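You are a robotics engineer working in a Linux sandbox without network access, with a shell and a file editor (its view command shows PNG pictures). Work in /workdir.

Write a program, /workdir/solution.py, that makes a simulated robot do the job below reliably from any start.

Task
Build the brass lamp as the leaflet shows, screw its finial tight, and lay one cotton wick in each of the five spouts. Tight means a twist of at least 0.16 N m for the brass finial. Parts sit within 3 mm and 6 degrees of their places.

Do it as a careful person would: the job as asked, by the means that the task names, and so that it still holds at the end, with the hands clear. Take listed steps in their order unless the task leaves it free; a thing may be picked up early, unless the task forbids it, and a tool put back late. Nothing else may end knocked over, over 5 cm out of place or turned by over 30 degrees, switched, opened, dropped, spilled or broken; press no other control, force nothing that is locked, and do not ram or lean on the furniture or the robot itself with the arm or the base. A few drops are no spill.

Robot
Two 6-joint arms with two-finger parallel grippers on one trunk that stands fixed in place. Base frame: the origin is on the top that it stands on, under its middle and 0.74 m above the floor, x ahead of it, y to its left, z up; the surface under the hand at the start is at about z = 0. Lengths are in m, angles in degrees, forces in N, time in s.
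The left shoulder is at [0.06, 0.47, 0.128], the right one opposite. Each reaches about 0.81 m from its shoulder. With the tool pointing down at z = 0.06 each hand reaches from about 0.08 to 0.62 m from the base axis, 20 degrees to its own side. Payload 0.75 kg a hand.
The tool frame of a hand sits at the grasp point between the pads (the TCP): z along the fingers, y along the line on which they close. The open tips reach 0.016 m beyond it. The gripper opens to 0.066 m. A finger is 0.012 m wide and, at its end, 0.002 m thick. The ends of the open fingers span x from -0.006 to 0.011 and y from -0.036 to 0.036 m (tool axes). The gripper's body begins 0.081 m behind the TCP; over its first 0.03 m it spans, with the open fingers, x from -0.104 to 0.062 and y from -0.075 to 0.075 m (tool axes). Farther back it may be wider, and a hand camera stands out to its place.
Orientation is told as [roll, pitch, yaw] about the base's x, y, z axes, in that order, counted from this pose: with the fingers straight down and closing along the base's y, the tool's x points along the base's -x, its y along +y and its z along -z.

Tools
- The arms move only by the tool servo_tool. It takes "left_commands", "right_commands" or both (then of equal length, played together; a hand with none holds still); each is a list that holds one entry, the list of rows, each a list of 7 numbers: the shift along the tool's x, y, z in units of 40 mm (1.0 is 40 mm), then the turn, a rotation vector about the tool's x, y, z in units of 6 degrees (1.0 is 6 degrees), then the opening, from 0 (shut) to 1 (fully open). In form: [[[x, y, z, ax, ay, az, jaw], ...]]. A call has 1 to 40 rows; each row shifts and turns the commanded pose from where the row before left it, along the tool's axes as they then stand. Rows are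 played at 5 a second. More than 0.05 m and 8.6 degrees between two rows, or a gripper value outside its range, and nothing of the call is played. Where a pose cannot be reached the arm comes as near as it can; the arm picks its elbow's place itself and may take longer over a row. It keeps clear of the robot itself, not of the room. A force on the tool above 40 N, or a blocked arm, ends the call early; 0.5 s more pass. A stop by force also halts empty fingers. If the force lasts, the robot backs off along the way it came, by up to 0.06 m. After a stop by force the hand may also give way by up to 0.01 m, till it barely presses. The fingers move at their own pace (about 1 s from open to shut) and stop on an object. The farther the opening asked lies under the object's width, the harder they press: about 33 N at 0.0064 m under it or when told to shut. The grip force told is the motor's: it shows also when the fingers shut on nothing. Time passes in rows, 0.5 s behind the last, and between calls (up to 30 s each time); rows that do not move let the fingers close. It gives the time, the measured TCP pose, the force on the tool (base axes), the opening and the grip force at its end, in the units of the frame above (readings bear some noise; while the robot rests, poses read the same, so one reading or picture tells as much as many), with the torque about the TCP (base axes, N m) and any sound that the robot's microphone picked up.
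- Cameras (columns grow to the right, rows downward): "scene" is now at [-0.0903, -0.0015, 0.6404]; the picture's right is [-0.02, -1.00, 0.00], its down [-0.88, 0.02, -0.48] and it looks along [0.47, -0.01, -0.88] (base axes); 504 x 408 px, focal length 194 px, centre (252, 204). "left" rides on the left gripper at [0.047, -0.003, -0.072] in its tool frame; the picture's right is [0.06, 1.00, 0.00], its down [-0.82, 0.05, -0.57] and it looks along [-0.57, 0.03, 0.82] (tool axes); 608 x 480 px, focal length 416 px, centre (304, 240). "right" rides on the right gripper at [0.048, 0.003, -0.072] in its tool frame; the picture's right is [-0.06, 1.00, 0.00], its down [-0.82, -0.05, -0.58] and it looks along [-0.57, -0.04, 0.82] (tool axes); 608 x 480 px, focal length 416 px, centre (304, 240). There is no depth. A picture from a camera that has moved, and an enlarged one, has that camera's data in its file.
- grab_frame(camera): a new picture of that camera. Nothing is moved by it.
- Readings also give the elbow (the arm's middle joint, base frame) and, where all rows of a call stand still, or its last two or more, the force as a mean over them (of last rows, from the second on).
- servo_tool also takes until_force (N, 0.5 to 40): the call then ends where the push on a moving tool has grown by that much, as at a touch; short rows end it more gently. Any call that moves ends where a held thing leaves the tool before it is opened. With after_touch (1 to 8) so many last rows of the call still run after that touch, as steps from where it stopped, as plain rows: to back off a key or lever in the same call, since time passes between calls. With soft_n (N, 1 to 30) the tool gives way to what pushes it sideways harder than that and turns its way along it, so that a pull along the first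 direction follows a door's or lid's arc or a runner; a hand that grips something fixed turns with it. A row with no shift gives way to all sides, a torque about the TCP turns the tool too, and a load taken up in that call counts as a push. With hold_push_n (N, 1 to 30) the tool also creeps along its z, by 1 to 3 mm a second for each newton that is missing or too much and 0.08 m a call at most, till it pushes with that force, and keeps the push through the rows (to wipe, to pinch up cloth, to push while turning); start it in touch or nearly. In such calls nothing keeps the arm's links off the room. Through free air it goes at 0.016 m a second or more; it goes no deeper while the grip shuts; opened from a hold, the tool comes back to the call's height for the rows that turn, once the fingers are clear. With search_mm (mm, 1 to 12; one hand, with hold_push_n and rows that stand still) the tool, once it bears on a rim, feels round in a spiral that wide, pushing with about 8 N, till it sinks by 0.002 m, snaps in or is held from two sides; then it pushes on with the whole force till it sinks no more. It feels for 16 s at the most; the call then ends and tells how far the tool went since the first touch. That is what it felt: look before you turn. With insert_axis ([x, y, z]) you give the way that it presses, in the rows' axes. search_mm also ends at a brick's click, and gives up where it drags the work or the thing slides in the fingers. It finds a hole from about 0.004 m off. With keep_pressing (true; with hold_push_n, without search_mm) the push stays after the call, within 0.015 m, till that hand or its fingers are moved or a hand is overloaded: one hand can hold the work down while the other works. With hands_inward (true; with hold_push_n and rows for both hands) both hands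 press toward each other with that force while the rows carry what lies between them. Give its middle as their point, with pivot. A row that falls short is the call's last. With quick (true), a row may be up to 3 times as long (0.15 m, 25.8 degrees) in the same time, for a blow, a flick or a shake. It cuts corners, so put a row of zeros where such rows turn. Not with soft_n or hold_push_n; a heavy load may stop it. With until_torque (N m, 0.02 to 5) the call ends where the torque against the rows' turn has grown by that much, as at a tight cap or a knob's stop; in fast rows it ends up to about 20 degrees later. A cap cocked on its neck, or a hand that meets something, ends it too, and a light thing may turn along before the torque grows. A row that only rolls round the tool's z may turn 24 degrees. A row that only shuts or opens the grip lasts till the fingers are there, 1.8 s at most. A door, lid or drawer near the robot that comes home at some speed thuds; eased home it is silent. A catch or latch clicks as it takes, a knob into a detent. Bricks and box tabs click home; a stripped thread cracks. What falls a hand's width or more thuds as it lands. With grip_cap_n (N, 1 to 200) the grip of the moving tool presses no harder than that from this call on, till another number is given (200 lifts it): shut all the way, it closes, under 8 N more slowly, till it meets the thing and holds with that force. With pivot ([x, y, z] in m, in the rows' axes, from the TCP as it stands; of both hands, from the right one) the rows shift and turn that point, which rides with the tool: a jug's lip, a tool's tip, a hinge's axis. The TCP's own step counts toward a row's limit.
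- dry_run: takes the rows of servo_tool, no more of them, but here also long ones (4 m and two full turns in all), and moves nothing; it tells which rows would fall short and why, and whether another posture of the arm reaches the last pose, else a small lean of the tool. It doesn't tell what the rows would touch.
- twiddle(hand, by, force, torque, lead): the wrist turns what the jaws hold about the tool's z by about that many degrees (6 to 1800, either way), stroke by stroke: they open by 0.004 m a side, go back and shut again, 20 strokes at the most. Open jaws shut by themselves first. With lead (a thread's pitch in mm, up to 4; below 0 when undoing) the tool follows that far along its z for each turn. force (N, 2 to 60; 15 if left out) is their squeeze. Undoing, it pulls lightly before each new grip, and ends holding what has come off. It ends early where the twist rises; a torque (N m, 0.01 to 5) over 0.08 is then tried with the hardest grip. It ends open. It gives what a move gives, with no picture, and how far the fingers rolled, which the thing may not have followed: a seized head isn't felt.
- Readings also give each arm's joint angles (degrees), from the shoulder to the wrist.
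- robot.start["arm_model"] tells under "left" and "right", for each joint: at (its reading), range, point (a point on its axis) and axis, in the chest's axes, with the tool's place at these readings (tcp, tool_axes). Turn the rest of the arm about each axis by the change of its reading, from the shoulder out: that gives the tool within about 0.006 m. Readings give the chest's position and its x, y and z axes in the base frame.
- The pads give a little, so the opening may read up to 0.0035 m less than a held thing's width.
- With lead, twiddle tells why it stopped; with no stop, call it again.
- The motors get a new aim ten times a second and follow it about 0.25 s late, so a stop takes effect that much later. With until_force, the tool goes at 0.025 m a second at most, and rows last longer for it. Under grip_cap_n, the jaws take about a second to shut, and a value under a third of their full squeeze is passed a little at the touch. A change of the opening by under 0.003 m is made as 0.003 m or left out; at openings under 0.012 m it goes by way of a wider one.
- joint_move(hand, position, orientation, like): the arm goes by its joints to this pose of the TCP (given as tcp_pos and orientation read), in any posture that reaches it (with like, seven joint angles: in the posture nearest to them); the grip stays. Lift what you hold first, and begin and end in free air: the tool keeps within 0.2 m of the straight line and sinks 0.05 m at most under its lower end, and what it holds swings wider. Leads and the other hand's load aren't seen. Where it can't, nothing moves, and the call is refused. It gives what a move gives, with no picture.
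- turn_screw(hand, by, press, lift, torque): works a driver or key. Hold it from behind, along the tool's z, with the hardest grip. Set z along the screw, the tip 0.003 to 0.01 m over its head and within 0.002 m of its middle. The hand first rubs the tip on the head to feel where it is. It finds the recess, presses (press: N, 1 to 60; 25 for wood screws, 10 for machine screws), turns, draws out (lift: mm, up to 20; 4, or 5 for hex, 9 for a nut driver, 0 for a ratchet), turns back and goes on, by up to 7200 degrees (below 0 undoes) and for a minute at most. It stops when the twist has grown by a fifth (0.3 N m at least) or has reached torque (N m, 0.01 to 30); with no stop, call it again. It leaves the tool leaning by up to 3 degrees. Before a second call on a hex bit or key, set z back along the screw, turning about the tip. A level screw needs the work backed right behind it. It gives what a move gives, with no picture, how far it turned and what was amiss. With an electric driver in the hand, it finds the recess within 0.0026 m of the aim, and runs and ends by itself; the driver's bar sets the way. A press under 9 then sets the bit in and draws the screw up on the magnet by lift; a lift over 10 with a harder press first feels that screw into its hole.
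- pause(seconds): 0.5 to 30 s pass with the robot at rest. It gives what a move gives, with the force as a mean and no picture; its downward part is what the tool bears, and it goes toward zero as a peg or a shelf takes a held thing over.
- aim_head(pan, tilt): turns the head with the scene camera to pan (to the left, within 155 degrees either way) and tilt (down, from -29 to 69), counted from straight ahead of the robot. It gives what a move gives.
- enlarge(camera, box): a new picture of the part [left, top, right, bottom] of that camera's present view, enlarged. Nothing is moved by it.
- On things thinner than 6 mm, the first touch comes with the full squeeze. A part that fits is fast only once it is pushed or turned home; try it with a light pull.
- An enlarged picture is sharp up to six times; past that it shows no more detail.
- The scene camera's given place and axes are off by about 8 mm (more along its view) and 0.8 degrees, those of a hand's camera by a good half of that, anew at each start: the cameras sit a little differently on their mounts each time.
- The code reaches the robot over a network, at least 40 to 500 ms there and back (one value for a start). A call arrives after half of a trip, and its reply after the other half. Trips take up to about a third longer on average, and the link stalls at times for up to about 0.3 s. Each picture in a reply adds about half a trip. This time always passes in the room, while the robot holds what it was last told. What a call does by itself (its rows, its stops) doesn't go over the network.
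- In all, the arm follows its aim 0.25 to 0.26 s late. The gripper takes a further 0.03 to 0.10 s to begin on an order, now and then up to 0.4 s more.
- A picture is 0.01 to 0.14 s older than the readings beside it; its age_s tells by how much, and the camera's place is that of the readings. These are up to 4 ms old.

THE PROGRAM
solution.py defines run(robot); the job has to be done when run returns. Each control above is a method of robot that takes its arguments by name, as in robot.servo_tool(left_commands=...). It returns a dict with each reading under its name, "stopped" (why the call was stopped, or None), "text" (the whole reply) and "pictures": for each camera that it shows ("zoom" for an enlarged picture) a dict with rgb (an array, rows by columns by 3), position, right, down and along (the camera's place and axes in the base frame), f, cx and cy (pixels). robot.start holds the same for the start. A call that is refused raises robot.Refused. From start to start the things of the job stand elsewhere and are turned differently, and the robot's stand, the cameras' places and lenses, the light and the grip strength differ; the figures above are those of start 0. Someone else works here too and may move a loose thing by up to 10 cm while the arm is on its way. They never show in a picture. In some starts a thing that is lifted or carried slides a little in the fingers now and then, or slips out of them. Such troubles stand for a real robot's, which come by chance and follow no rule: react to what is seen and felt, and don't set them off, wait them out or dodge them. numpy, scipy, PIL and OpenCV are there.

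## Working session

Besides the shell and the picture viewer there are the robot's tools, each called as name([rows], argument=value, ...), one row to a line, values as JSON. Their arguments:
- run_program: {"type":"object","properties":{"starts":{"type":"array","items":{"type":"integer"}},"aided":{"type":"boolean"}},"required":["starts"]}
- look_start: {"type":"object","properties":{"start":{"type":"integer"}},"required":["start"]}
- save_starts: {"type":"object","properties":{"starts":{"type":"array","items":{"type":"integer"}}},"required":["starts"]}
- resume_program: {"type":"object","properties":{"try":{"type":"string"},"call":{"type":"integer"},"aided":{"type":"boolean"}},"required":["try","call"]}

Start 0 reads:
time: 0.0
left_tcp_pos: [0.3329, 0.1214, 0.266]
left_orientation: [0.4, 0.4, -0.2]
left_contact_force: [0.3, -0.4, -0.4]
left_moment: [-0.01, -0.02, 0.0]
left_width: 0.066
left_grip_force: 0.1
left_joint angles: [51.9, 19.0, 0.0, 56.9, 0.1, 104.8, 51.7]
left_elbow: [0.155, 0.349, 0.392]
right_tcp_pos: [0.314, -0.1647, 0.2736]
right_orientation: [-0.5, 0.4, 0.1]
right_contact_force: [0.2, 0.3, -0.2]
right_moment: [-0.01, 0.0, 0.0]
right_width: 0.066
right_grip_force: 0.1
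right_joint angles: [50.3, 8.8, 0.0, 70.0, 0.0, 101.8, 50.2]
right_elbow: [0.1268, -0.3889, 0.4149]
chest position: [0.0001, 0.0002, 0.128]
chest axes: [[1.0, 0.0, 0.0], [0.0, 1.0, 0.0], [0.0, 0.0, 1.0]]
head pan, tilt: [-1.3, 61.6]
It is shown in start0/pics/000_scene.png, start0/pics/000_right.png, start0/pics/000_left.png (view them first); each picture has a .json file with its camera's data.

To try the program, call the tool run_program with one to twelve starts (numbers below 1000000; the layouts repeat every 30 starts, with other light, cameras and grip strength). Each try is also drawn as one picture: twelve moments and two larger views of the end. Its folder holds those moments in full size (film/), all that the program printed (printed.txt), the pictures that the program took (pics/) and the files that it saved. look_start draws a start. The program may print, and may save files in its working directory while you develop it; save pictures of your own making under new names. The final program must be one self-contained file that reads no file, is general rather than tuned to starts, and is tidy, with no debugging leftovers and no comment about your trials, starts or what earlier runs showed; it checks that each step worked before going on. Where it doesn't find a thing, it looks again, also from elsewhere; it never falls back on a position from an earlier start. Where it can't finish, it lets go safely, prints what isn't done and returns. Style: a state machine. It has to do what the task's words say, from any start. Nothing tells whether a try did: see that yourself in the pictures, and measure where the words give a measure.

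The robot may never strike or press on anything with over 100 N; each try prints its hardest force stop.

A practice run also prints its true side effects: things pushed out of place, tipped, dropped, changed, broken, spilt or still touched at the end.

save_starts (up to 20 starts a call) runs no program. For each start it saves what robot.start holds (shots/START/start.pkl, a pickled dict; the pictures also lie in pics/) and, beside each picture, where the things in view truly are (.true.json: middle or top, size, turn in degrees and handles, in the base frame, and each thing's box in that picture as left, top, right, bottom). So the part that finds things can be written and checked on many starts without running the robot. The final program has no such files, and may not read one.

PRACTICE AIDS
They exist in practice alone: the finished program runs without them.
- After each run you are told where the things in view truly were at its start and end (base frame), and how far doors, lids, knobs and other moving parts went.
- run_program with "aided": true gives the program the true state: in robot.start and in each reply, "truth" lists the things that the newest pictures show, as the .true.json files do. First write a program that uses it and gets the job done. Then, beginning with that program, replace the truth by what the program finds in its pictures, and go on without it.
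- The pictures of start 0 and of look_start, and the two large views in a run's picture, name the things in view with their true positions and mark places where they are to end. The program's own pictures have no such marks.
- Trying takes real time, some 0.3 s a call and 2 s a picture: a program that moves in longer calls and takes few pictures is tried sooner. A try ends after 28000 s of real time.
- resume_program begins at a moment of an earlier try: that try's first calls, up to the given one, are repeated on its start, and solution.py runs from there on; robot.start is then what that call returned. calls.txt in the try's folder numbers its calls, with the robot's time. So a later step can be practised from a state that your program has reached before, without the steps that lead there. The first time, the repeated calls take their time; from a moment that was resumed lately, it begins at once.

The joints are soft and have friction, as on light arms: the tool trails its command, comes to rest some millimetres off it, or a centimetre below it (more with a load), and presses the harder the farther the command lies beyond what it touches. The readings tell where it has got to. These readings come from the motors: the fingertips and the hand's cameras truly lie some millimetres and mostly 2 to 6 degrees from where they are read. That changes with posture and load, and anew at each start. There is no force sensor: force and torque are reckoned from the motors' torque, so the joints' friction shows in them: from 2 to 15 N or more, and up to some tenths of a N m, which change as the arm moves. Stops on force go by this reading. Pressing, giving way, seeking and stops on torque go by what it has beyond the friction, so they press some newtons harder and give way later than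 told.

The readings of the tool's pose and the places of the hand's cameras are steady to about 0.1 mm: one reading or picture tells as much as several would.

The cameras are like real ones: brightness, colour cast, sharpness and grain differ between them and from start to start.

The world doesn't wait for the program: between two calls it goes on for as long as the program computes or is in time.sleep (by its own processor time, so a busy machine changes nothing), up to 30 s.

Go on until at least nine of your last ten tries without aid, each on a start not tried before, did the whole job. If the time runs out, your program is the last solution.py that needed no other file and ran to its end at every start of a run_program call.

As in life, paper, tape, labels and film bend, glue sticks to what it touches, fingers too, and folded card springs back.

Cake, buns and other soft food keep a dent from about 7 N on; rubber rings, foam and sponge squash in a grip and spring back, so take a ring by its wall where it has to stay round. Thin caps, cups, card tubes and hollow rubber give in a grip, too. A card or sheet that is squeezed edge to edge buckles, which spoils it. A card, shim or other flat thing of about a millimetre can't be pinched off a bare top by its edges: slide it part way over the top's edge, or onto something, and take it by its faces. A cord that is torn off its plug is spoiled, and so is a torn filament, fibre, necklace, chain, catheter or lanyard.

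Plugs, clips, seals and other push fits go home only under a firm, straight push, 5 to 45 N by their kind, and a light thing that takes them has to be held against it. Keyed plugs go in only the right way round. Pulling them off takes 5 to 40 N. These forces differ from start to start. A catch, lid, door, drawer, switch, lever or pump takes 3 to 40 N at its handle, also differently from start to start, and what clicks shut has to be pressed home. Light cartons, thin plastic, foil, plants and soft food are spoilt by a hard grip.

```bash
cd /workdir; ls -laR . | head -50; cat start0/pics/*.json; nproc; free -g; python3 --version
```

```text
.:
total 16
drwxr-xr-x  4 agent agent 4096 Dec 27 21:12 .
drwxr-xr-x 22 root  root  4096 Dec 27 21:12 ..
drwxr-xr-x  2 agent agent 4096 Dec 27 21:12 pics
drwxr-xr-x  3 agent agent 4096 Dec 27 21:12 start0

./pics:
total 8
drwxr-xr-x 2 agent agent 4096 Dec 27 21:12 .
drwxr-xr-x 4 agent agent 4096 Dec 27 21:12 ..

./start0:
total 12
drwxr-xr-x 3 agent agent 4096 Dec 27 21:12 .
drwxr-xr-x 4 agent agent 4096 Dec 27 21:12 ..
drwxr-xr-x 2 agent agent 4096 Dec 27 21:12 pics

./start0/pics:
total 992
drwxr-xr-x 2 agent agent   4096 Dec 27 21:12 .
drwxr-xr-x 3 agent agent   4096 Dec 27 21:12 ..
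-rw-r--r-- 1 agent agent    194 Jan  1  1970 000_left.json
-rw-r--r-- 1 agent agent 311402 Jan  1  1970 000_left.png
-rw-r--r-- 1 agent agent    197 Jan  1  1970 000_right.json
-rw-r--r-- 1 agent agent 362739 Jan  1  1970 000_right.png
-rw-r--r-- 1 agent agent    198 Jan  1  1970 000_scene.json
-rw-r--r-- 1 agent agent 313901 Jan  1  1970 000_scene.png
{"position": [0.2854, 0.1184, 0.3377], "right": [-0.0548, 0.9985, 0.0087], "down": [0.8205, 0.04, 0.5702], "along": [0.569, 0.0383, -0.8214], "f": 416.0, "cx": 304.0, "cy": 240.0, "age_s": 0.05}{"position": [0.2661, -0.1616, 0.3447], "right": [0.0599, 0.9981, -0.009], "down": [0.82, -0.044, 0.5706], "along": [0.5692, -0.0415, -0.8211], "f": 416.0, "cx": 304.0, "cy": 240.0, "age_s": 0.016}{"position": [-0.0903, -0.0015, 0.6404], "right": [-0.022, -0.9998, 0.0], "down": [-0.8797, 0.0194, -0.4752], "along": [0.475, -0.0105, -0.8799], "f": 194.5, "cx": 252.0, "cy": 204.0, "age_s": 0.04}2
               total        used        free      shared  buff/cache   available
Mem:               3           0           3           0           0           3
Swap:              0           0           0
Python 3.13.15
```

View /workdir/start0/pics/000_scene.png

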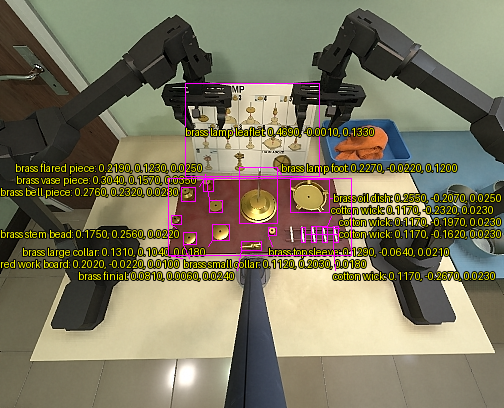

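View /workdir/start0/pics/000_right.png

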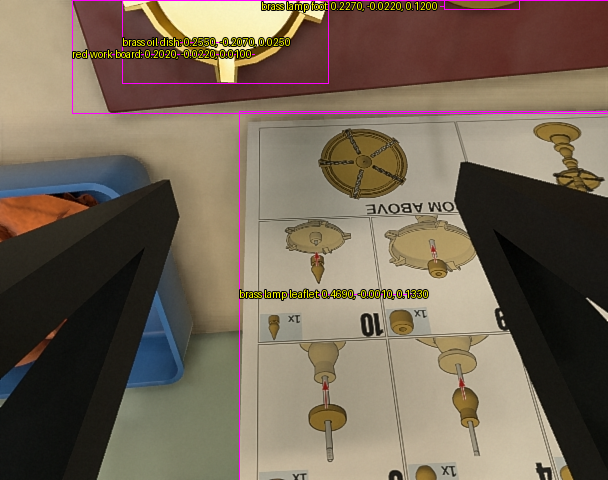

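View /workdir/start0/pics/000_left.png

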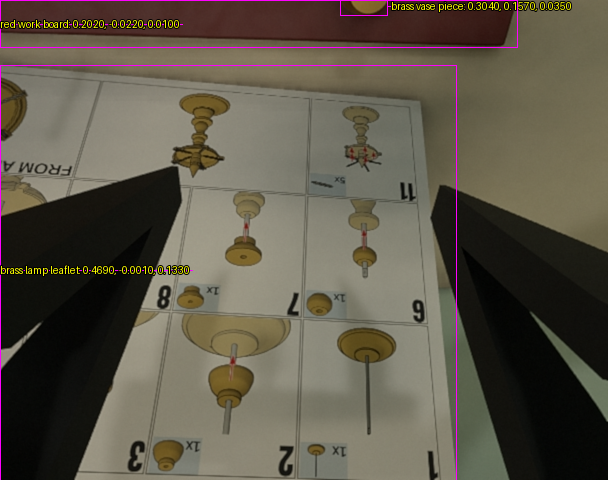

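save_starts(starts=[0,1,2,3,4,5,6,7,8,9,10,11,12,13,14])

```text
shots/0: start.pkl, pics/000_scene.true.json, pics/000_right.true.json, pics/000_left.true.json
shots/1: start.pkl, pics/000_scene.true.json, pics/000_right.true.json, pics/000_left.true.json
shots/2: start.pkl, pics/000_scene.true.json, pics/000_right.true.json, pics/000_left.true.json
shots/3: start.pkl, pics/000_scene.true.json, pics/000_right.true.json, pics/000_left.true.json
shots/4: start.pkl, pics/000_scene.true.json, pics/000_right.true.json, pics/000_left.true.json
shots/5: start.pkl, pics/000_scene.true.json, pics/000_right.true.json, pics/000_left.true.json
shots/6: start.pkl, pics/000_scene.true.json, pics/000_right.true.json, pics/000_left.true.json
shots/7: start.pkl, pics/000_scene.true.json, pics/000_right.true.json, pics/000_left.true.json
shots/8: start.pkl, pics/000_scene.true.json, pics/000_right.true.json, pics/000_left.true.json
shots/9: start.pkl, pics/000_scene.true.json, pics/000_right.true.json, pics/000_left.true.json
shots/10: start.pkl, pics/000_scene.true.json, pics/000_right.true.json, pics/000_left.true.json
shots/11: start.pkl, pics/000_scene.true.json, pics/000_right.true.json, pics/000_left.true.json
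shots/12: start.pkl, pics/000_scene.true.json, pics/000_right.true.json, pics/000_left.true.json
shots/13: start.pkl, pics/000_scene.true.json, pics/000_right.true.json, pics/000_left.true.json
shots/14: start.pkl, pics/000_scene.true.json, pics/000_right.true.json, pics/000_left.true.json
```

look_start(start=1)

```text
time: 0.0
left_tcp_pos: [0.301, 0.1869, 0.2719]
left_orientation: [0.4, 0.3, -0.1]
left_contact_force: [0.3, 0.2, 0.3]
left_moment: [0.01, 0.04, -0.06]
left_width: 0.066
left_grip_force: 0.1
left_joint angles: [49.6, 3.4, 0.0, 77.4, 0.0, 99.7, 49.4]
left_elbow: [0.1102, 0.411, 0.424]
right_tcp_pos: [0.3431, -0.0884, 0.23]
right_orientation: [-0.7, 0.5, 0.0]
right_contact_force: [-0.1, 0.5, 0.5]
right_moment: [0.0, -0.02, 0.02]
right_width: 0.066
right_grip_force: 0.1
right_joint angles: [53.4, 25.7, 0.0, 53.3, 0.0, 101.9, 53.4]
right_elbow: [0.1689, -0.3219, 0.3729]
chest position: [-0.0, 0.0, 0.1281]
chest axes: [[1.0, 0.0, 0.0], [0.0, 1.0, 0.0], [0.0, 0.0, 1.0]]
head pan, tilt: [13.0, 61.0]
pictures: runs/002_start1/pics/000_scene.png, runs/002_start1/pics/000_right.png, runs/002_start1/pics/000_left.png
```

```bash
cd /workdir; cat shots/0/pics/000_scene.true.json; echo; cat shots/1/pics/000_scene.true.json; python3 -c "
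import pickle
d=pickle.load(open('shots/0/start.pkl','rb'))
for k,v in d.items():
    if k=='pictures':
        for c,p in v.items(): print(c,{a:(b if a!='rgb' else b.shape) for a,b in p.items()})
    else: print(k,repr(v))
"; pip list 2>/dev/null
```

```text
{"time_s": 0.0, "things": [{"name": "brass lamp foot", "centre": [0.227, -0.022, 0.12], "size": [0.132, 0.132, 0.217], "yaw": 90.0, "tilt": 0, "foot_top_z": [0.012, 0.229], "box": [239, 167, 277, 223]}, {"name": "brass bell piece", "centre": [0.276, 0.232, 0.028], "size": [0.052, 0.049, 0.032], "yaw": -77.0, "tilt": 0, "foot_top_z": [0.012, 0.044], "box": [181, 187, 195, 201]}, {"name": "brass large collar", "centre": [0.131, 0.104, 0.018], "size": [0.054, 0.051, 0.011], "yaw": 103.0, "tilt": 0, "foot_top_z": [0.012, 0.023], "box": [212, 224, 229, 240]}, {"name": "brass vase piece", "centre": [0.304, 0.157, 0.035], "size": [0.038, 0.036, 0.045], "yaw": -146.0, "tilt": 0, "foot_top_z": [0.012, 0.057], "box": [203, 179, 213, 191]}, {"name": "brass small collar", "centre": [0.112, 0.203, 0.018], "size": [0.04, 0.038, 0.011], "yaw": 90.0, "tilt": 0, "foot_top_z": [0.012, 0.023], "box": [183, 232, 196, 244]}, {"name": "brass stem bead", "centre": [0.175, 0.256, 0.022], "size": [0.03, 0.029, 0.02], "yaw": -62.0, "tilt": 0, "foot_top_z": [0.012, 0.032], "box": [171, 215, 181, 224]}, {"name": "brass flared piece", "centre": [0.219, 0.123, 0.025], "size": [0.044, 0.042, 0.025], "yaw": 122.0, "tilt": 0, "foot_top_z": [0.012, 0.037], "box": [209, 200, 222, 212]}, {"name": "brass top sleeve", "centre": [0.129, -0.064, 0.021], "size": [0.023, 0.022, 0.018], "yaw": 33.0, "tilt": 0, "foot_top_z": [0.012, 0.03], "box": [268, 227, 276, 235]}, {"name": "brass oil dish", "centre": [0.255, -0.207, 0.025], "size": [0.129, 0.135, 0.025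], "yaw": -80.0, "tilt": 0, "foot_top_z": [0.012, 0.037], "box": [290, 179, 329, 212]}, {"name": "cotton wick", "centre": [0.117, -0.162, 0.023], "size": [0.052, 0.007, 0.006], "yaw": 0.0, "tilt": 0, "foot_top_z": [0.02, 0.026], "box": [301, 227, 305, 242]}, {"name": "cotton wick", "centre": [0.117, -0.197, 0.023], "size": [0.052, 0.007, 0.006], "yaw": 0.0, "tilt": 0, "foot_top_z": [0.02, 0.026], "box": [311, 226, 316, 242]}, {"name": "cotton wick", "centre": [0.117, -0.232, 0.023], "size": [0.052, 0.007, 0.006], "yaw": 0.0, "tilt": 0, "foot_top_z": [0.02, 0.026], "box": [322, 226, 327, 242]}, {"name": "cotton wick", "centre": [0.117, -0.267, 0.023], "size": [0.052, 0.007, 0.006], "yaw": 0.0, "tilt": 0, "foot_top_z": [0.02, 0.026], "box": [333, 226, 338, 242]}, {"name": "brass finial", "centre": [0.081, 0.006, 0.024], "size": [0.024, 0.024, 0.062], "yaw": -174.0, "tilt": 89, "foot_top_z": [0.011, 0.037], "box": [241, 241, 261, 250]}, {"name": "brass lamp leaflet", "centre": [0.469, -0.001, 0.133], "size": [0.42, 0.193, 0.265], "yaw": -93.0, "tilt": 0, "foot_top_z": [0.0, 0.265], "box": [185, 83, 319, 176]}, {"name": "red work board", "centre": [0.202, -0.022, 0.01], "size": [0.58, 0.28, 0.02], "yaw": -90.0, "tilt": 0, "foot_top_z": [0.0, 0.02], "box": [168, 178, 351, 255]}]}
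{"time_s": 0.0, "things": [{"name": "brass lamp foot", "centre": [0.277, 0.078, 0.12], "size": [0.132, 0.132, 0.217], "yaw": 90.0, "tilt": 0, "foot_top_z": [0.012, 0.229], "box": [240, 148, 285, 219]}, {"name": "brass bell piece", "centre": [0.337, 0.351, 0.028], "size": [0.052, 0.049, 0.032], "yaw": -149.0, "tilt": 0, "foot_top_z": [0.012, 0.044], "box": [175, 158, 191, 174]}, {"name": "brass large collar", "centre": [0.104, 0.136, 0.014], "size": [0.054, 0.051, 0.011], "yaw": -22.0, "tilt": 26, "foot_top_z": [-0.005, 0.034], "box": [218, 238, 238, 259]}, {"name": "brass vase piece", "centre": [0.315, 0.184, 0.035], "size": [0.038, 0.036, 0.045], "yaw": 23.0, "tilt": 0, "foot_top_z": [0.012, 0.057], "box": [225, 170, 237, 185]}, {"name": "brass small collar", "centre": [0.132, 0.298, 0.018], "size": [0.04, 0.038, 0.011], "yaw": 164.0, "tilt": 0, "foot_top_z": [0.012, 0.023], "box": [167, 220, 182, 234]}, {"name": "brass stem bead", "centre": [0.198, 0.318, 0.022], "size": [0.03, 0.029, 0.02], "yaw": 23.0, "tilt": 0, "foot_top_z": [0.012, 0.032], "box": [171, 200, 182, 210]}, {"name": "brass flared piece", "centre": [0.096, 0.049, 0.013], "size": [0.044, 0.042, 0.025], "yaw": 139.0, "tilt": 0, "foot_top_z": [0.0, 0.025], "box": [251, 249, 268, 266]}, {"name": "brass top sleeve", "centre": [0.155, 0.046, 0.021], "size": [0.023, 0.022, 0.018], "yaw": 10.0, "tilt": 0, "foot_top_z": [0.012, 0.03], "box": [261, 232, 269, 242]}, {"name": "brass oil dish", "centre": [0.305, -0.107, 0.025], "size": [0.129, 0.135, 0.025], "yaw": -80.0, "tilt": 0, "foot_top_z": [0.012, 0.037], "box": [304, 179, 351, 220]}, {"name": "cotton wick", "centre": [0.167, -0.027, 0.023], "size": [0.052, 0.007, 0.006], "yaw": 0.0, "tilt": 0, "foot_top_z": [0.02, 0.026], "box": [290, 229, 295, 247]}, {"name":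 "cotton wick", "centre": [0.167, -0.062, 0.023], "size": [0.052, 0.007, 0.006], "yaw": 0.0, "tilt": 0, "foot_top_z": [0.02, 0.026], "box": [304, 232, 308, 250]}, {"name": "cotton wick", "centre": [0.167, -0.097, 0.023], "size": [0.052, 0.007, 0.006], "yaw": 0.0, "tilt": 0, "foot_top_z": [0.02, 0.026], "box": [317, 234, 321, 253]}, {"name": "cotton wick", "centre": [0.167, -0.132, 0.023], "size": [0.052, 0.007, 0.006], "yaw": 0.0, "tilt": 0, "foot_top_z": [0.02, 0.026], "box": [331, 237, 335, 256]}, {"name": "cotton wick", "centre": [0.167, -0.167, 0.023], "size": [0.052, 0.007, 0.006], "yaw": 0.0, "tilt": 0, "foot_top_z": [0.02, 0.026], "box": [345, 239, 348, 259]}, {"name": "brass finial", "centre": [0.26, 0.229, 0.024], "size": [0.024, 0.024, 0.062], "yaw": 106.0, "tilt": 89, "foot_top_z": [0.011, 0.037], "box": [207, 183, 216, 203]}, {"name": "brass lamp leaflet", "centre": [0.516, 0.029, 0.133], "size": [0.42, 0.193, 0.265], "yaw": -90.0, "tilt": 0, "foot_top_z": [0.0, 0.265], "box": [224, 51, 388, 177]}]}stopped None
text 'time: 0.0\nleft_tcp_pos: [0.3329, 0.1214, 0.266]\nleft_orientation: [0.4, 0.4, -0.2]\nleft_contact_force: [0.3, -0.4, -0.4]\nleft_moment: [-0.01, -0.02, 0.0]\nleft_width: 0.066\nleft_grip_force: 0.1\nleft_joint angles: [51.9, 19.0, 0.0, 56.9, 0.1, 104.8, 51.7]\nleft_elbow: [0.155, 0.349, 0.392]\nright_tcp_pos: [0.314, -0.1647, 0.2736]\nright_orientation: [-0.5, 0.4, 0.1]\nright_contact_force: [0.2, 0.3, -0.2]\nright_moment: [-0.01, 0.0, 0.0]\nright_width: 0.066\nright_grip_force: 0.1\nright_joint angles: [50.3, 8.8, 0.0, 70.0, 0.0, 101.8, 50.2]\nright_elbow: [0.1268, -0.3889, 0.4149]\nchest position: [0.0001, 0.0002, 0.128]\nchest axes: [[1.0, 0.0, 0.0], [0.0, 1.0, 0.0], [0.0, 0.0, 1.0]]\nhead pan, tilt: [-1.3, 61.6]'
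time 0.0
left_tcp_pos [0.3329, 0.1214, 0.266]
left_orientation [0.4, 0.4, -0.2]
left_contact_force [0.3, -0.4, -0.4]
left_moment [-0.01, -0.02, 0.0]
left_width 0.066
left_grip_force 0.1
left_joint angles [51.9, 19.0, 0.0, 56.9, 0.1, 104.8, 51.7]
left_elbow [0.155, 0.349, 0.392]
right_tcp_pos [0.314, -0.1647, 0.2736]
right_orientation [-0.5, 0.4, 0.1]
right_contact_force [0.2, 0.3, -0.2]
right_moment [-0.01, 0.0, 0.0]
right_width 0.066
right_grip_force 0.1
right_joint angles [50.3, 8.8, 0.0, 70.0, 0.0, 101.8, 50.2]
right_elbow [0.1268, -0.3889, 0.4149]
chest position [0.0001, 0.0002, 0.128]
chest axes [[1.0, 0.0, 0.0], [0.0, 1.0, 0.0], [0.0, 0.0, 1.0]]
head pan, tilt [-1.3, 61.6]
scene {'position': array([-0.0903, -0.0015,  0.6404]), 'right': array([-0.022 , -0.9998,  0.    ]), 'down': array([-0.8797,  0.0194, -0.4752]), 'along': array([ 0.475 , -0.0105, -0.8799]), 'f': 194.5, 'cx': 252.0, 'cy': 204.0, 'age_s': 0.04, 'rgb': (408, 504, 3)}
right {'position': array([ 0.2661, -0.1616,  0.3447]), 'right': array([ 0.0599,  0.9981, -0.009 ]), 'down': array([ 0.82  , -0.044 ,  0.5706]), 'along': array([ 0.5692, -0.0415, -0.8211]), 'f': 416.0, 'cx': 304.0, 'cy': 240.0, 'age_s': 0.016, 'rgb': (480, 608, 3)}
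left {'position': array([0.2854, 0.1184, 0.3377]), 'right': array([-0.0548,  0.9985,  0.0087]), 'down': array([0.8205, 0.04  , 0.5702]), 'along': array([ 0.569 ,  0.0383, -0.8214]), 'f': 416.0, 'cx': 304.0, 'cy': 240.0, 'age_s': 0.05, 'rgb': (480, 608, 3)}
arm_model {'left': {'at': [51.9, 18.98, 0.0, 56.88, 0.09, 104.78, 51.67], 'range': [[-175.0, 175.0], [-104.0, 70.0], [0.0, 0.0], [2.0, 178.0], [-175.0, 175.0], [-105.0, 126.0], [-175.0, 175.0]], 'point': [[0.06, 0.47, -0.048], [0.06, 0.47, 0.0], [0.06, 0.47, 0.0], [0.1549, 0.3489, 0.2644], [0.2746, 0.1963, 0.3132], [0.3344, 0.12, 0.3377], [0.3336, 0.1208, 0.2329]], 'axis': [[0.0, 0.0, -1.0], [0.787, 0.617, 0.0], [0.0, 0.0, 0.0], [0.787, 0.617, 0.0], [-0.5983, 0.7631, -0.2443], [0.7872, 0.6167, -0.0015], [0.0081, -0.0078, 0.9999]], 'slides': [False, False, False, False, False, False, False], 'tcp': [0.3329, 0.1215, 0.1379], 'tool_axes': [[-1.0, 0.0036, 0.0073], [0.0036, 1.0, 0.0078], [-0.0073, 0.0078, -0.9999]]}, 'right': {'at': [50.27, 8.84, 0.0, 70.01, -0.03, 101.83, 50.16], 'range': [[-175.0, 175.0], [-104.0, 70.0], [0.0, 0.0], [2.0, 178.0], [-175.0, 175.0], [-105.0, 126.0], [-175.0, 175.0]], 'point': [[0.06, -0.47, -0.048], [0.06, -0.47, 0.0], [0.06, -0.47, 0.0], [0.1271, -0.3893, 0.2873], [0.2525, -0.2384, 0.326], [0.3152, -0.1629, 0.3453], [0.3145, -0.1639, 0.2406]], 'axis': [[0.0, 0.0, 1.0], [-0.769, 0.6392, 0.0], [0.0, 0.0, 0.0], [-0.769, 0.6392, 0.0], [0.6272, 0.7545, 0.1934], [-0.769, 0.6393, -0.0004], [-0.0073, -0.0094, -0.9999]], 'slides': [False, False, False, False, False, False, False], 'tcp': [0.3139, -0.1648, 0.1456], 'tool_axes': [[-1.0, -0.001, 0.0065], [-0.001, 1.0, -0.0094], [-0.0065, -0.0094, -0.9999]]}}
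```

View /workdir/runs/002_start1/pics/000_scene.png

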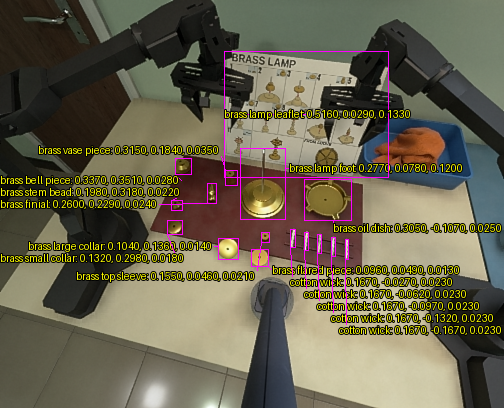

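save_starts(starts=[15,16,17,18,19,20,21,22,23,24,25,26,27,28,29])

```text
shots/15: start.pkl, pics/000_scene.true.json, pics/000_right.true.json, pics/000_left.true.json
shots/16: start.pkl, pics/000_scene.true.json, pics/000_right.true.json, pics/000_left.true.json
shots/17: start.pkl, pics/000_scene.true.json, pics/000_right.true.json, pics/000_left.true.json
shots/18: start.pkl, pics/000_scene.true.json, pics/000_right.true.json, pics/000_left.true.json
shots/19: start.pkl, pics/000_scene.true.json, pics/000_right.true.json, pics/000_left.true.json
shots/20: start.pkl, pics/000_scene.true.json, pics/000_right.true.json, pics/000_left.true.json
shots/21: start.pkl, pics/000_scene.true.json, pics/000_right.true.json, pics/000_left.true.json
shots/22: start.pkl, pics/000_scene.true.json, pics/000_right.true.json, pics/000_left.true.json
shots/23: start.pkl, pics/000_scene.true.json, pics/000_right.true.json, pics/000_left.true.json
shots/24: start.pkl, pics/000_scene.true.json, pics/000_right.true.json, pics/000_left.true.json
shots/25: start.pkl, pics/000_scene.true.json, pics/000_right.true.json, pics/000_left.true.json
shots/26: start.pkl, pics/000_scene.true.json, pics/000_right.true.json, pics/000_left.true.json
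shots/27: start.pkl, pics/000_scene.true.json, pics/000_right.true.json, pics/000_left.true.json
shots/28: start.pkl, pics/000_scene.true.json, pics/000_right.true.json, pics/000_left.true.json
shots/29: start.pkl, pics/000_scene.true.json, pics/000_right.true.json, pics/000_left.true.json
```

```bash
cd /workdir; cat > solution.py <<'EOF'
def run(robot):
    print(dir(robot))
    print(robot.start.keys())
    r = robot.enlarge(camera="scene", box=[170, 70, 340, 180])
    print(r["text"]); print(r.keys()); print(r["pictures"].keys())
    r = robot.enlarge(camera="scene", box=[160, 160, 360, 270])
    r = robot.enlarge(camera="scene", box=[160, 170, 245, 255])
    r = robot.enlarge(camera="scene", box=[280, 170, 365, 255])
    r = robot.enlarge(camera="left", box=[150, 60, 460, 330])
    r = robot.enlarge(camera="left", box=[130, 280, 460, 480])
    r = robot.enlarge(camera="right", box=[240, 110, 480, 340])
    r = robot.enlarge(camera="right", box=[240, 300, 560, 480])
    r = robot.enlarge(camera="right", box=[300, 110, 420, 210])
    print(r["text"])
    print({k: v for k, v in r["pictures"]["zoom"].items() if k != "rgb"}, r["pictures"]["zoom"]["rgb"].shape)
EOF
```

```text
(no output)
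```

run_program(starts=[0], aided=true)

```text
start 0: the program ran to its end; ended at 1 s after 9 calls; force stops 0; side effects: none; picture: runs/004_start0/film.png
truly, at the start (base frame, m): brass lamp foot middle [0.227, -0.022, 0.12], turned 90.0 degrees; brass bell piece middle [0.276, 0.232, 0.028], turned -77.0 degrees; brass large collar middle [0.131, 0.104, 0.018], turned 103.0 degrees; brass vase piece middle [0.304, 0.157, 0.035], turned -146.0 degrees; brass small collar middle [0.112, 0.203, 0.018], turned 90.0 degrees; brass stem bead middle [0.175, 0.256, 0.022], turned -62.0 degrees; brass flared piece middle [0.219, 0.123, 0.025], turned 122.0 degrees; brass top sleeve middle [0.129, -0.064, 0.021], turned 33.0 degrees; brass oil dish middle [0.255, -0.207, 0.025], turned -80.0 degrees; cotton wick middle [0.117, -0.162, 0.023], turned 0.0 degrees; cotton wick middle [0.117, -0.197, 0.023], turned 0.0 degrees; cotton wick middle [0.117, -0.232, 0.023], turned 0.0 degrees; cotton wick middle [0.117, -0.267, 0.023], turned 0.0 degrees; brass finial middle [0.081, 0.006, 0.024], turned -174.0 degrees; brass lamp leaflet middle [0.469, -0.001, 0.133], turned -93.0 degrees; red work board middle [0.202, -0.022, 0.01], turned -90.0 degrees
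truly, at the end (base frame, m): brass lamp foot middle [0.227, -0.022, 0.12], turned 90.0 degrees; brass bell piece middle [0.276, 0.232, 0.028], turned -77.0 degrees; brass large collar middle [0.131, 0.104, 0.018], turned 103.0 degrees; brass vase piece middle [0.304, 0.157, 0.035], turned -146.0 degrees; brass small collar middle [0.112, 0.203, 0.018], turned 90.0 degrees; brass stem bead middle [0.175, 0.256, 0.022], turned -62.0 degrees; brass flared piece middle [0.219, 0.123, 0.025], turned 122.0 degrees; brass top sleeve middle [0.129, -0.064, 0.021], turned 33.0 degrees; brass oil dish middle [0.255, -0.207, 0.025], turned -80.0 degrees; cotton wick middle [0.117, -0.162, 0.023], turned 0.0 degrees; cotton wick middle [0.117, -0.197, 0.023], turned 0.0 degrees; cotton wick middle [0.117, -0.232, 0.023], turned 0.0 degrees; cotton wick middle [0.117, -0.267, 0.023], turned 0.0 degrees; brass finial middle [0.081, 0.006, 0.024], turned -174.0 degrees; brass lamp leaflet middle [0.469, -0.001, 0.133], turned -93.0 degrees; red work board middle [0.202, -0.022, 0.01], turned -90.0 degrees
['Refused', '__class__', '__delattr__', '__dict__', '__dir__', '__doc__', '__eq__', '__firstlineno__', '__format__', '__ge__', '__getattr__', '__getattribute__', '__getstate__', '__gt__', '__hash__', '__init__', '__init_subclass__', '__le__', '__lt__', '__module__', '__ne__', '__new__', '__reduce__', '__reduce_ex__', '__repr__', '__setattr__', '__sizeof__', '__static_attributes__', '__str__', '__subclasshook__', '__weakref__', '_answer', '_n', 'start']
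dict_keys(['stopped', 'text', 'time', 'left_tcp_pos', 'left_orientation', 'left_contact_force', 'left_moment', 'left_width', 'left_grip_force', 'left_joint angles', 'left_elbow', 'right_tcp_pos', 'right_orientation', 'right_contact_force', 'right_moment', 'right_width', 'right_grip_force', 'right_joint angles', 'right_elbow', 'chest position', 'chest axes', 'head pan, tilt', 'truth', 'pictures', 'arm_model'])
2.96 times; it has an f, cx and cy of its own
dict_keys(['stopped', 'text', '2.96 times; it has an f, cx and cy of its own', 'truth', 'pictures'])
dict_keys(['zoom'])
4.80 times; it has an f, cx and cy of its own
{'position': array([ 0.266 , -0.1615,  0.3448]), 'right': array([ 0.0597,  0.9981, -0.0082]), 'down': array([ 0.8207, -0.0443,  0.5696]), 'along': array([ 0.5682, -0.0407, -0.8218]), 'f': 1996.7, 'cx': 35.2, 'cy': 624.0, 'age_s': 0.02} (480, 608, 3)
```

```bash
cd /workdir; ls -R runs/004_start0; cat runs/004_start0/calls.txt; cat > lay.py <<'EOF'
import json
for s in range(30):
    T={}
    for c in ['scene','left','right']:
        d=json.load(open(f'shots/{s}/pics/000_{c}.true.json'))
        for t in d['things']:
            T[(t['name'],tuple(t['centre']))]=t
    print('start',s)
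    for (n,c),t in T.items():
        print('   ',n,c,t['size'],'yaw',t['yaw'],'tilt',t['tilt'],t['foot_top_z'])
EOF
python3 lay.py > lay.txt; grep -E "start|foot |board|dish|leaflet" lay.txt | head -160
```

```text
runs/004_start0:
calls.txt
film
film.png
pics
printed.txt
solution.py

runs/004_start0/film:
00_0s.png
01_0s.png
02_0s.png
03_0s.png
04_0s.png
05_0s.png
06_1s.png
07_1s.png
08_1s.png
09_1s.png
10_1s.png
11_1s.png

runs/004_start0/pics:
000_left.json
000_left.png
000_right.json
000_right.png
000_scene.json
000_scene.png
001_zoom.json
001_zoom.png
002_zoom.json
002_zoom.png
003_zoom.json
003_zoom.png
004_zoom.json
004_zoom.png
005_zoom.json
005_zoom.png
006_zoom.json
006_zoom.png
007_zoom.json
007_zoom.png
008_zoom.json
008_zoom.png
009_zoom.json
009_zoom.png
1 0.1 s enlarge
2 0.2 s enlarge
3 0.3 s enlarge
4 0.4 s enlarge
5 0.5 s enlarge
6 0.6 s enlarge
7 0.7 s enlarge
8 0.8 s enlarge
9 0.9 s enlarge
start 0
    brass lamp foot (0.227, -0.022, 0.12) [0.132, 0.132, 0.217] yaw 90.0 tilt 0 [0.012, 0.229]
    brass oil dish (0.255, -0.207, 0.025) [0.129, 0.135, 0.025] yaw -80.0 tilt 0 [0.012, 0.037]
    brass lamp leaflet (0.469, -0.001, 0.133) [0.42, 0.193, 0.265] yaw -93.0 tilt 0 [0.0, 0.265]
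    red work board (0.202, -0.022, 0.01) [0.58, 0.28, 0.02] yaw -90.0 tilt 0 [0.0, 0.02]
start 1
    brass lamp foot (0.277, 0.078, 0.12) [0.132, 0.132, 0.217] yaw 90.0 tilt 0 [0.012, 0.229]
    brass oil dish (0.305, -0.107, 0.025) [0.129, 0.135, 0.025] yaw -80.0 tilt 0 [0.012, 0.037]
    brass lamp leaflet (0.516, 0.029, 0.133) [0.42, 0.193, 0.265] yaw -90.0 tilt 0 [0.0, 0.265]
start 2
    brass lamp foot (0.377, 0.028, 0.12) [0.132, 0.132, 0.217] yaw 90.0 tilt 0 [0.012, 0.229]
    brass oil dish (0.405, -0.165, 0.025) [0.129, 0.135, 0.025] yaw 98.0 tilt 0 [0.012, 0.037]
    red work board (0.352, 0.028, 0.01) [0.58, 0.28, 0.02] yaw -90.0 tilt 0 [0.0, 0.02]
    brass lamp leaflet (0.615, 0.032, 0.133) [0.42, 0.193, 0.265] yaw -92.0 tilt 0 [0.0, 0.265]
start 3
    brass lamp foot (0.378, -0.028, 0.12) [0.132, 0.132, 0.217] yaw 90.0 tilt 0 [0.012, 0.229]
    brass oil dish (0.405, -0.213, 0.025) [0.129, 0.135, 0.025] yaw -80.0 tilt 0 [0.012, 0.037]
    red work board (0.353, -0.028, 0.01) [0.58, 0.28, 0.02] yaw -90.0 tilt 0 [0.0, 0.02]
    brass lamp leaflet (0.62, -0.039, 0.133) [0.42, 0.193, 0.265] yaw -93.0 tilt 0 [0.0, 0.265]Traceback (most recent call last):
  File "/workdir/lay.py", line 10, in <module>
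    print('   ',n,c,t['size'],'yaw',t['yaw'],'tilt',t['tilt'],t['foot_top_z'])
                    ~^^^^^^^^
KeyError: 'size'
```

```bash
cd /workdir; sed -i "s/t\['size'\],'yaw',t\['yaw'\],'tilt',t\['tilt'\],t\['foot_top_z'\]/{k:v for k,v in t.items() if k not in ('name','centre','box')}/; s/tuple(t\['centre'\])/tuple(t.get('centre',[]))/" lay.py; python3 lay.py > lay.txt; python3 - <<'EOF'
import json
for s in range(30):
    T={}
    for c in ['scene','left','right']:
        d=json.load(open(f'/workdir/shots/{s}/pics/000_{c}.true.json'))
        for t in d['things']:
            T[(t['name'],tuple(t.get('centre',[])))]=t
    out=[]
    for (n,c),t in T.items():
        n=n.replace('brass ','').replace(' piece','').replace('cotton ','').replace('lamp ','')
        if n=='wick' and any(o.startswith('wick') for o in out): continue
        if not c: out.append(str(t)); continue
        ex=''
        if t.get('tilt'): ex+=f" T{t['tilt']}"
        if n in('finial','oil dish','leaflet') : ex+=f" y{t.get('yaw')}"
        if t.get('foot_top_z',[1])[0]<0.009 and n not in('leaflet','red work board'): ex+=' OFF'
        out.append(f"{n}({c[0]*1000:.0f},{c[1]*1000:.0f}){ex}")
    print(s,'; '.join(out))
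EOF
```

```text
0 foot(227,-22); bell(276,232); large collar(131,104); vase(304,157); small collar(112,203); stem bead(175,256); flared(219,123); top sleeve(129,-64); oil dish(255,-207) y-80.0; wick(117,-162); finial(81,6) T89 y-174.0; leaflet(469,-1) y-93.0; red work board(202,-22)
1 foot(277,78); bell(337,351); large collar(104,136) T26 OFF; vase(315,184); small collar(132,298); stem bead(198,318); flared(96,49) OFF; top sleeve(155,46); oil dish(305,-107) y-80.0; wick(167,-27); finial(260,229) T89 y106.0; leaflet(516,29) y-90.0
2 foot(377,28); bell(443,276); large collar(253,143); vase(437,163); small collar(298,264); stem bead(381,207); flared(358,139); top sleeve(259,76); oil dish(405,-165) y98.0; wick(267,-112); finial(195,-74) T117 y-97.0 OFF; red work board(352,28); leaflet(615,32) y-92.0
3 foot(378,-28); bell(406,238); large collar(202,122) T23 OFF; vase(466,120); small collar(263,240); stem bead(285,178); flared(376,80); top sleeve(285,67); oil dish(405,-213) y-80.0; wick(268,-133); finial(126,25) T90 y7.0 OFF; red work board(353,-28); leaflet(620,-39) y-93.0; orange t-shirt(630,-451)
4 foot(277,78); bell(337,303); large collar(128,204); vase(373,208); small collar(235,300); stem bead(164,352); flared(252,216); top sleeve(97,38) OFF; oil dish(305,-106) y-80.0; wick(167,-27); finial(95,153) T84 y75.0 OFF; leaflet(516,166) y-87.0; red work board(252,78); orange t-shirt(530,-351); laundry tub(533,-342) OFF
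5 foot(377,-22); bell(448,244); large collar(262,118); vase(468,81); small collar(226,228); stem bead(345,220); flared(393,89); top sleeve(275,-2); oil dish(427,-176) y-179.0; wick(267,-127); finial(197,41) T117 y-121.0 OFF; red work board(352,-22)
6 foot(277,78); bell(310,326); large collar(153,146); vase(370,224); small collar(180,229); stem bead(122,329); flared(252,216); top sleeve(97,180) OFF; oil dish(305,-107) y-80.0; wick(167,-27); finial(165,23) T89 y-153.0; red work board(252,78)
7 foot(377,78); bell(411,333); large collar(262,218); vase(437,250); small collar(301,317); stem bead(352,303); flared(368,204); top sleeve(179,192) T180 OFF; oil dish(405,-106) y-80.0; wick(267,-62); finial(252,6) T89 y93.0; red work board(352,78); leaflet(620,140) y-91.0
8 foot(277,78); bell(369,346); large collar(155,198); vase(347,202); small collar(127,326); stem bead(263,338); flared(249,194); top sleeve(177,53); oil dish(305,-107) y-80.0; wick(167,-27); finial(44,138) T90 y-158.0 OFF; leaflet(516,82) y-90.0
9 foot(315,-39); bell(365,209); large collar(168,107); vase(373,131); small collar(200,241); stem bead(267,171); flared(302,116); top sleeve(174,42); oil dish(355,-207) y-80.0; wick(217,-127); finial(191,-74) T89 y166.0; red work board(302,-22)
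10 foot(312,91); bell(424,352); large collar(213,227); vase(419,192); small collar(188,290); stem bead(274,351); flared(337,207); top sleeve(199,142); oil dish(357,-97) y-80.0; wick(219,-18); finial(138,204) T90 y-17.0 OFF; red work board(304,87)
11 foot(377,28); bell(396,295); large collar(224,175); vase(467,162); small collar(260,273); stem bead(326,270); flared(342,144); top sleeve(281,-21); oil dish(412,-168) y21.0; finial(230,-18) T89 y-73.0; red work board(352,28); leaflet(623,5) y-91.0; orange t-shirt(630,-401)
12 foot(327,28); bell(386,230); large collar(212,168); vase(419,145); small collar(182,284); stem bead(252,228); flared(188,6); top sleeve(167,85); oil dish(355,-156) y-80.0; wick(217,-147); finial(312,129) T89 y-155.0; red work board(302,28); leaflet(568,44) y-92.0; orange t-shirt(580,-401)
13 foot(327,28); bell(388,300); large collar(180,163); vase(395,144); small collar(214,279); stem bead(302,253); flared(302,166); top sleeve(139,75) T90 OFF; oil dish(355,-156) y-80.0; wick(217,-77); finial(200,17) T89 y153.0; red work board(302,28)
14 foot(310,106); bell(413,287); large collar(150,132) T21 OFF; vase(387,213); small collar(179,241); stem bead(302,340); flared(302,216); top sleeve(178,20); oil dish(355,-107) y-80.0; wick(217,-167); finial(207,143) y90.0; red work board(302,78); leaflet(566,117) y-90.0; orange t-shirt(580,-351); laundry tub(583,-342) OFF
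15 foot(377,-22); bell(326,246); large collar(198,111) T21 OFF; vase(465,90); small collar(253,258); stem bead(379,171); flared(392,112); top sleeve(163,-6) T180 OFF; oil dish(402,-172) y177.0; finial(232,-77) T89 y8.0; red work board(352,-22); leaflet(613,1) y-88.0; orange t-shirt(630,-451); laundry tub(633,-442) OFF
16 foot(277,28); bell(308,236); large collar(124,44); vase(315,144); small collar(196,279); stem bead(134,253); flared(227,134); top sleeve(143,-22); oil dish(305,-156) y-80.0; wick(167,-112); finial(142,107) T89 y-53.0; leaflet(523,58) y-92.0; red work board(252,28); orange t-shirt(530,-401); laundry tub(533,-392) OFF
17 foot(277,78); bell(377,354); large collar(164,176); vase(343,182); small collar(132,317); stem bead(202,281); flared(173,22); top sleeve(92,4) T90 OFF; oil dish(305,-87) y-179.0; finial(89,25) T86 y-93.0 OFF; leaflet(509,38) y-90.0; red work board(252,78); orange t-shirt(530,-351); laundry tub(533,-342) OFF
18 foot(327,-72); bell(411,203); large collar(212,68); vase(407,71); small collar(245,152); stem bead(186,177); flared(130,-47) T66 OFF; top sleeve(207,-72); oil dish(355,-256) y-80.0; finial(151,-161) T79 y88.0 OFF; door lever(722,662); red work board(302,-72)
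19 foot(377,-22); bell(463,247); large collar(223,127); vase(475,81); small collar(260,249); stem bead(340,238); flared(334,114); top sleeve(214,2); oil dish(405,-206) y-80.0; wick(267,-162); finial(234,-49) T89 y-19.0; red work board(352,-22); leaflet(623,-49) y-87.0
20 foot(260,-17); bell(381,228); large collar(162,118); vase(364,84); small collar(189,252); stem bead(252,203); flared(230,106); top sleeve(117,-94); oil dish(305,-206) y-80.0; wick(167,-127); finial(126,53) T89 y-31.0; red work board(252,-22)
21 foot(377,-22); bell(473,258); large collar(239,84); vase(425,134); small collar(232,190); stem bead(381,240); flared(352,116); top sleeve(165,-149) T180 OFF; oil dish(405,-206) y-80.0; wick(267,-127); finial(268,-73) T89 y177.0; red work board(352,-22)
22 foot(329,102); bell(414,355); large collar(258,217); vase(439,257); small collar(275,354); stem bead(335,328); flared(348,215); top sleeve(173,-17) T180 OFF; oil dish(401,-107) y-80.0; wick(263,-28); finial(192,117) T117 y-76.0 OFF; red work board(348,77)
23 foot(374,27); bell(416,302); large collar(260,168); vase(444,226); small collar(230,277); stem bead(315,278); flared(360,173); top sleeve(164,-44) T180 OFF; oil dish(409,-151) y-71.0; finial(260,61) T89 y-151.0; red work board(349,28); leaflet(626,39) y-91.0
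24 foot(277,-22); bell(327,221); large collar(101,14) T22 OFF; vase(320,84); small collar(191,175); stem bead(252,174); flared(252,116); top sleeve(164,-71); oil dish(305,-207) y-80.0; wick(167,-127); finial(189,120) T89 y-172.0; red work board(252,-22)
25 foot(277,78); bell(331,345); large collar(154,209); vase(344,261); small collar(141,322); stem bead(219,323); flared(231,225); top sleeve(183,77); oil dish(305,-107) y-80.0; wick(167,-27); finial(57,104) T90 y16.0 OFF; orange t-shirt(530,-351)
26 foot(377,78); bell(480,353); large collar(204,192) T26 OFF; vase(420,217); small collar(276,247); stem bead(352,303); flared(240,19); top sleeve(229,122); oil dish(405,-106) y-80.0; finial(187,-57) T90 y-10.0 OFF; red work board(352,78); leaflet(609,95) y-89.0; orange t-shirt(630,-351); laundry tub(633,-342) OFF
27 foot(279,72); bell(381,342); large collar(126,214); vase(365,230); small collar(133,335); stem bead(258,340); flared(269,181); top sleeve(94,83) T90 OFF; oil dish(308,-113) y-80.0; wick(170,-34); finial(134,138) T89 y-66.0; red work board(254,71)
28 foot(277,28); bell(337,253); large collar(118,165); vase(367,183); small collar(137,250); stem bead(238,280); flared(202,149); top sleeve(179,29); oil dish(305,-156) y-80.0; wick(167,-77); finial(130,33) T89 y-69.0; red work board(252,28)
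29 foot(277,-22); bell(313,229); large collar(101,86) T23 OFF; vase(363,100); small collar(171,232); stem bead(238,245); flared(252,116); top sleeve(123,-81); oil dish(315,-183) y0.0; wick(167,-127); finial(65,-167) T90 y-175.0 OFF; leaflet(522,-4) y-88.0
```

```bash
cd /workdir; python3 - <<'EOF'
from PIL import Image
p='runs/004_start0/pics/'
ims=[Image.open(p+f'00{i}_zoom.png') for i in range(1,10)]
print([i.size for i in ims])
W=Image.new('RGB',(1216,960))
for k,i in enumerate([4,5,6,7]):
    W.paste(ims[i].rotate(180),((k%2)*608,(k//2)*480))
W.save('pics/a.png')
W=Image.new('RGB',(1008,816))
for k,i in enumerate([0,1,2,3]):
    W.paste(ims[i],((k%2)*504,(k//2)*408))
W.save('pics/b.png')
EOF
```

```text
[(504, 408), (504, 408), (504, 408), (504, 408), (608, 480), (608, 480), (608, 480), (608, 480), (608, 480)]
```

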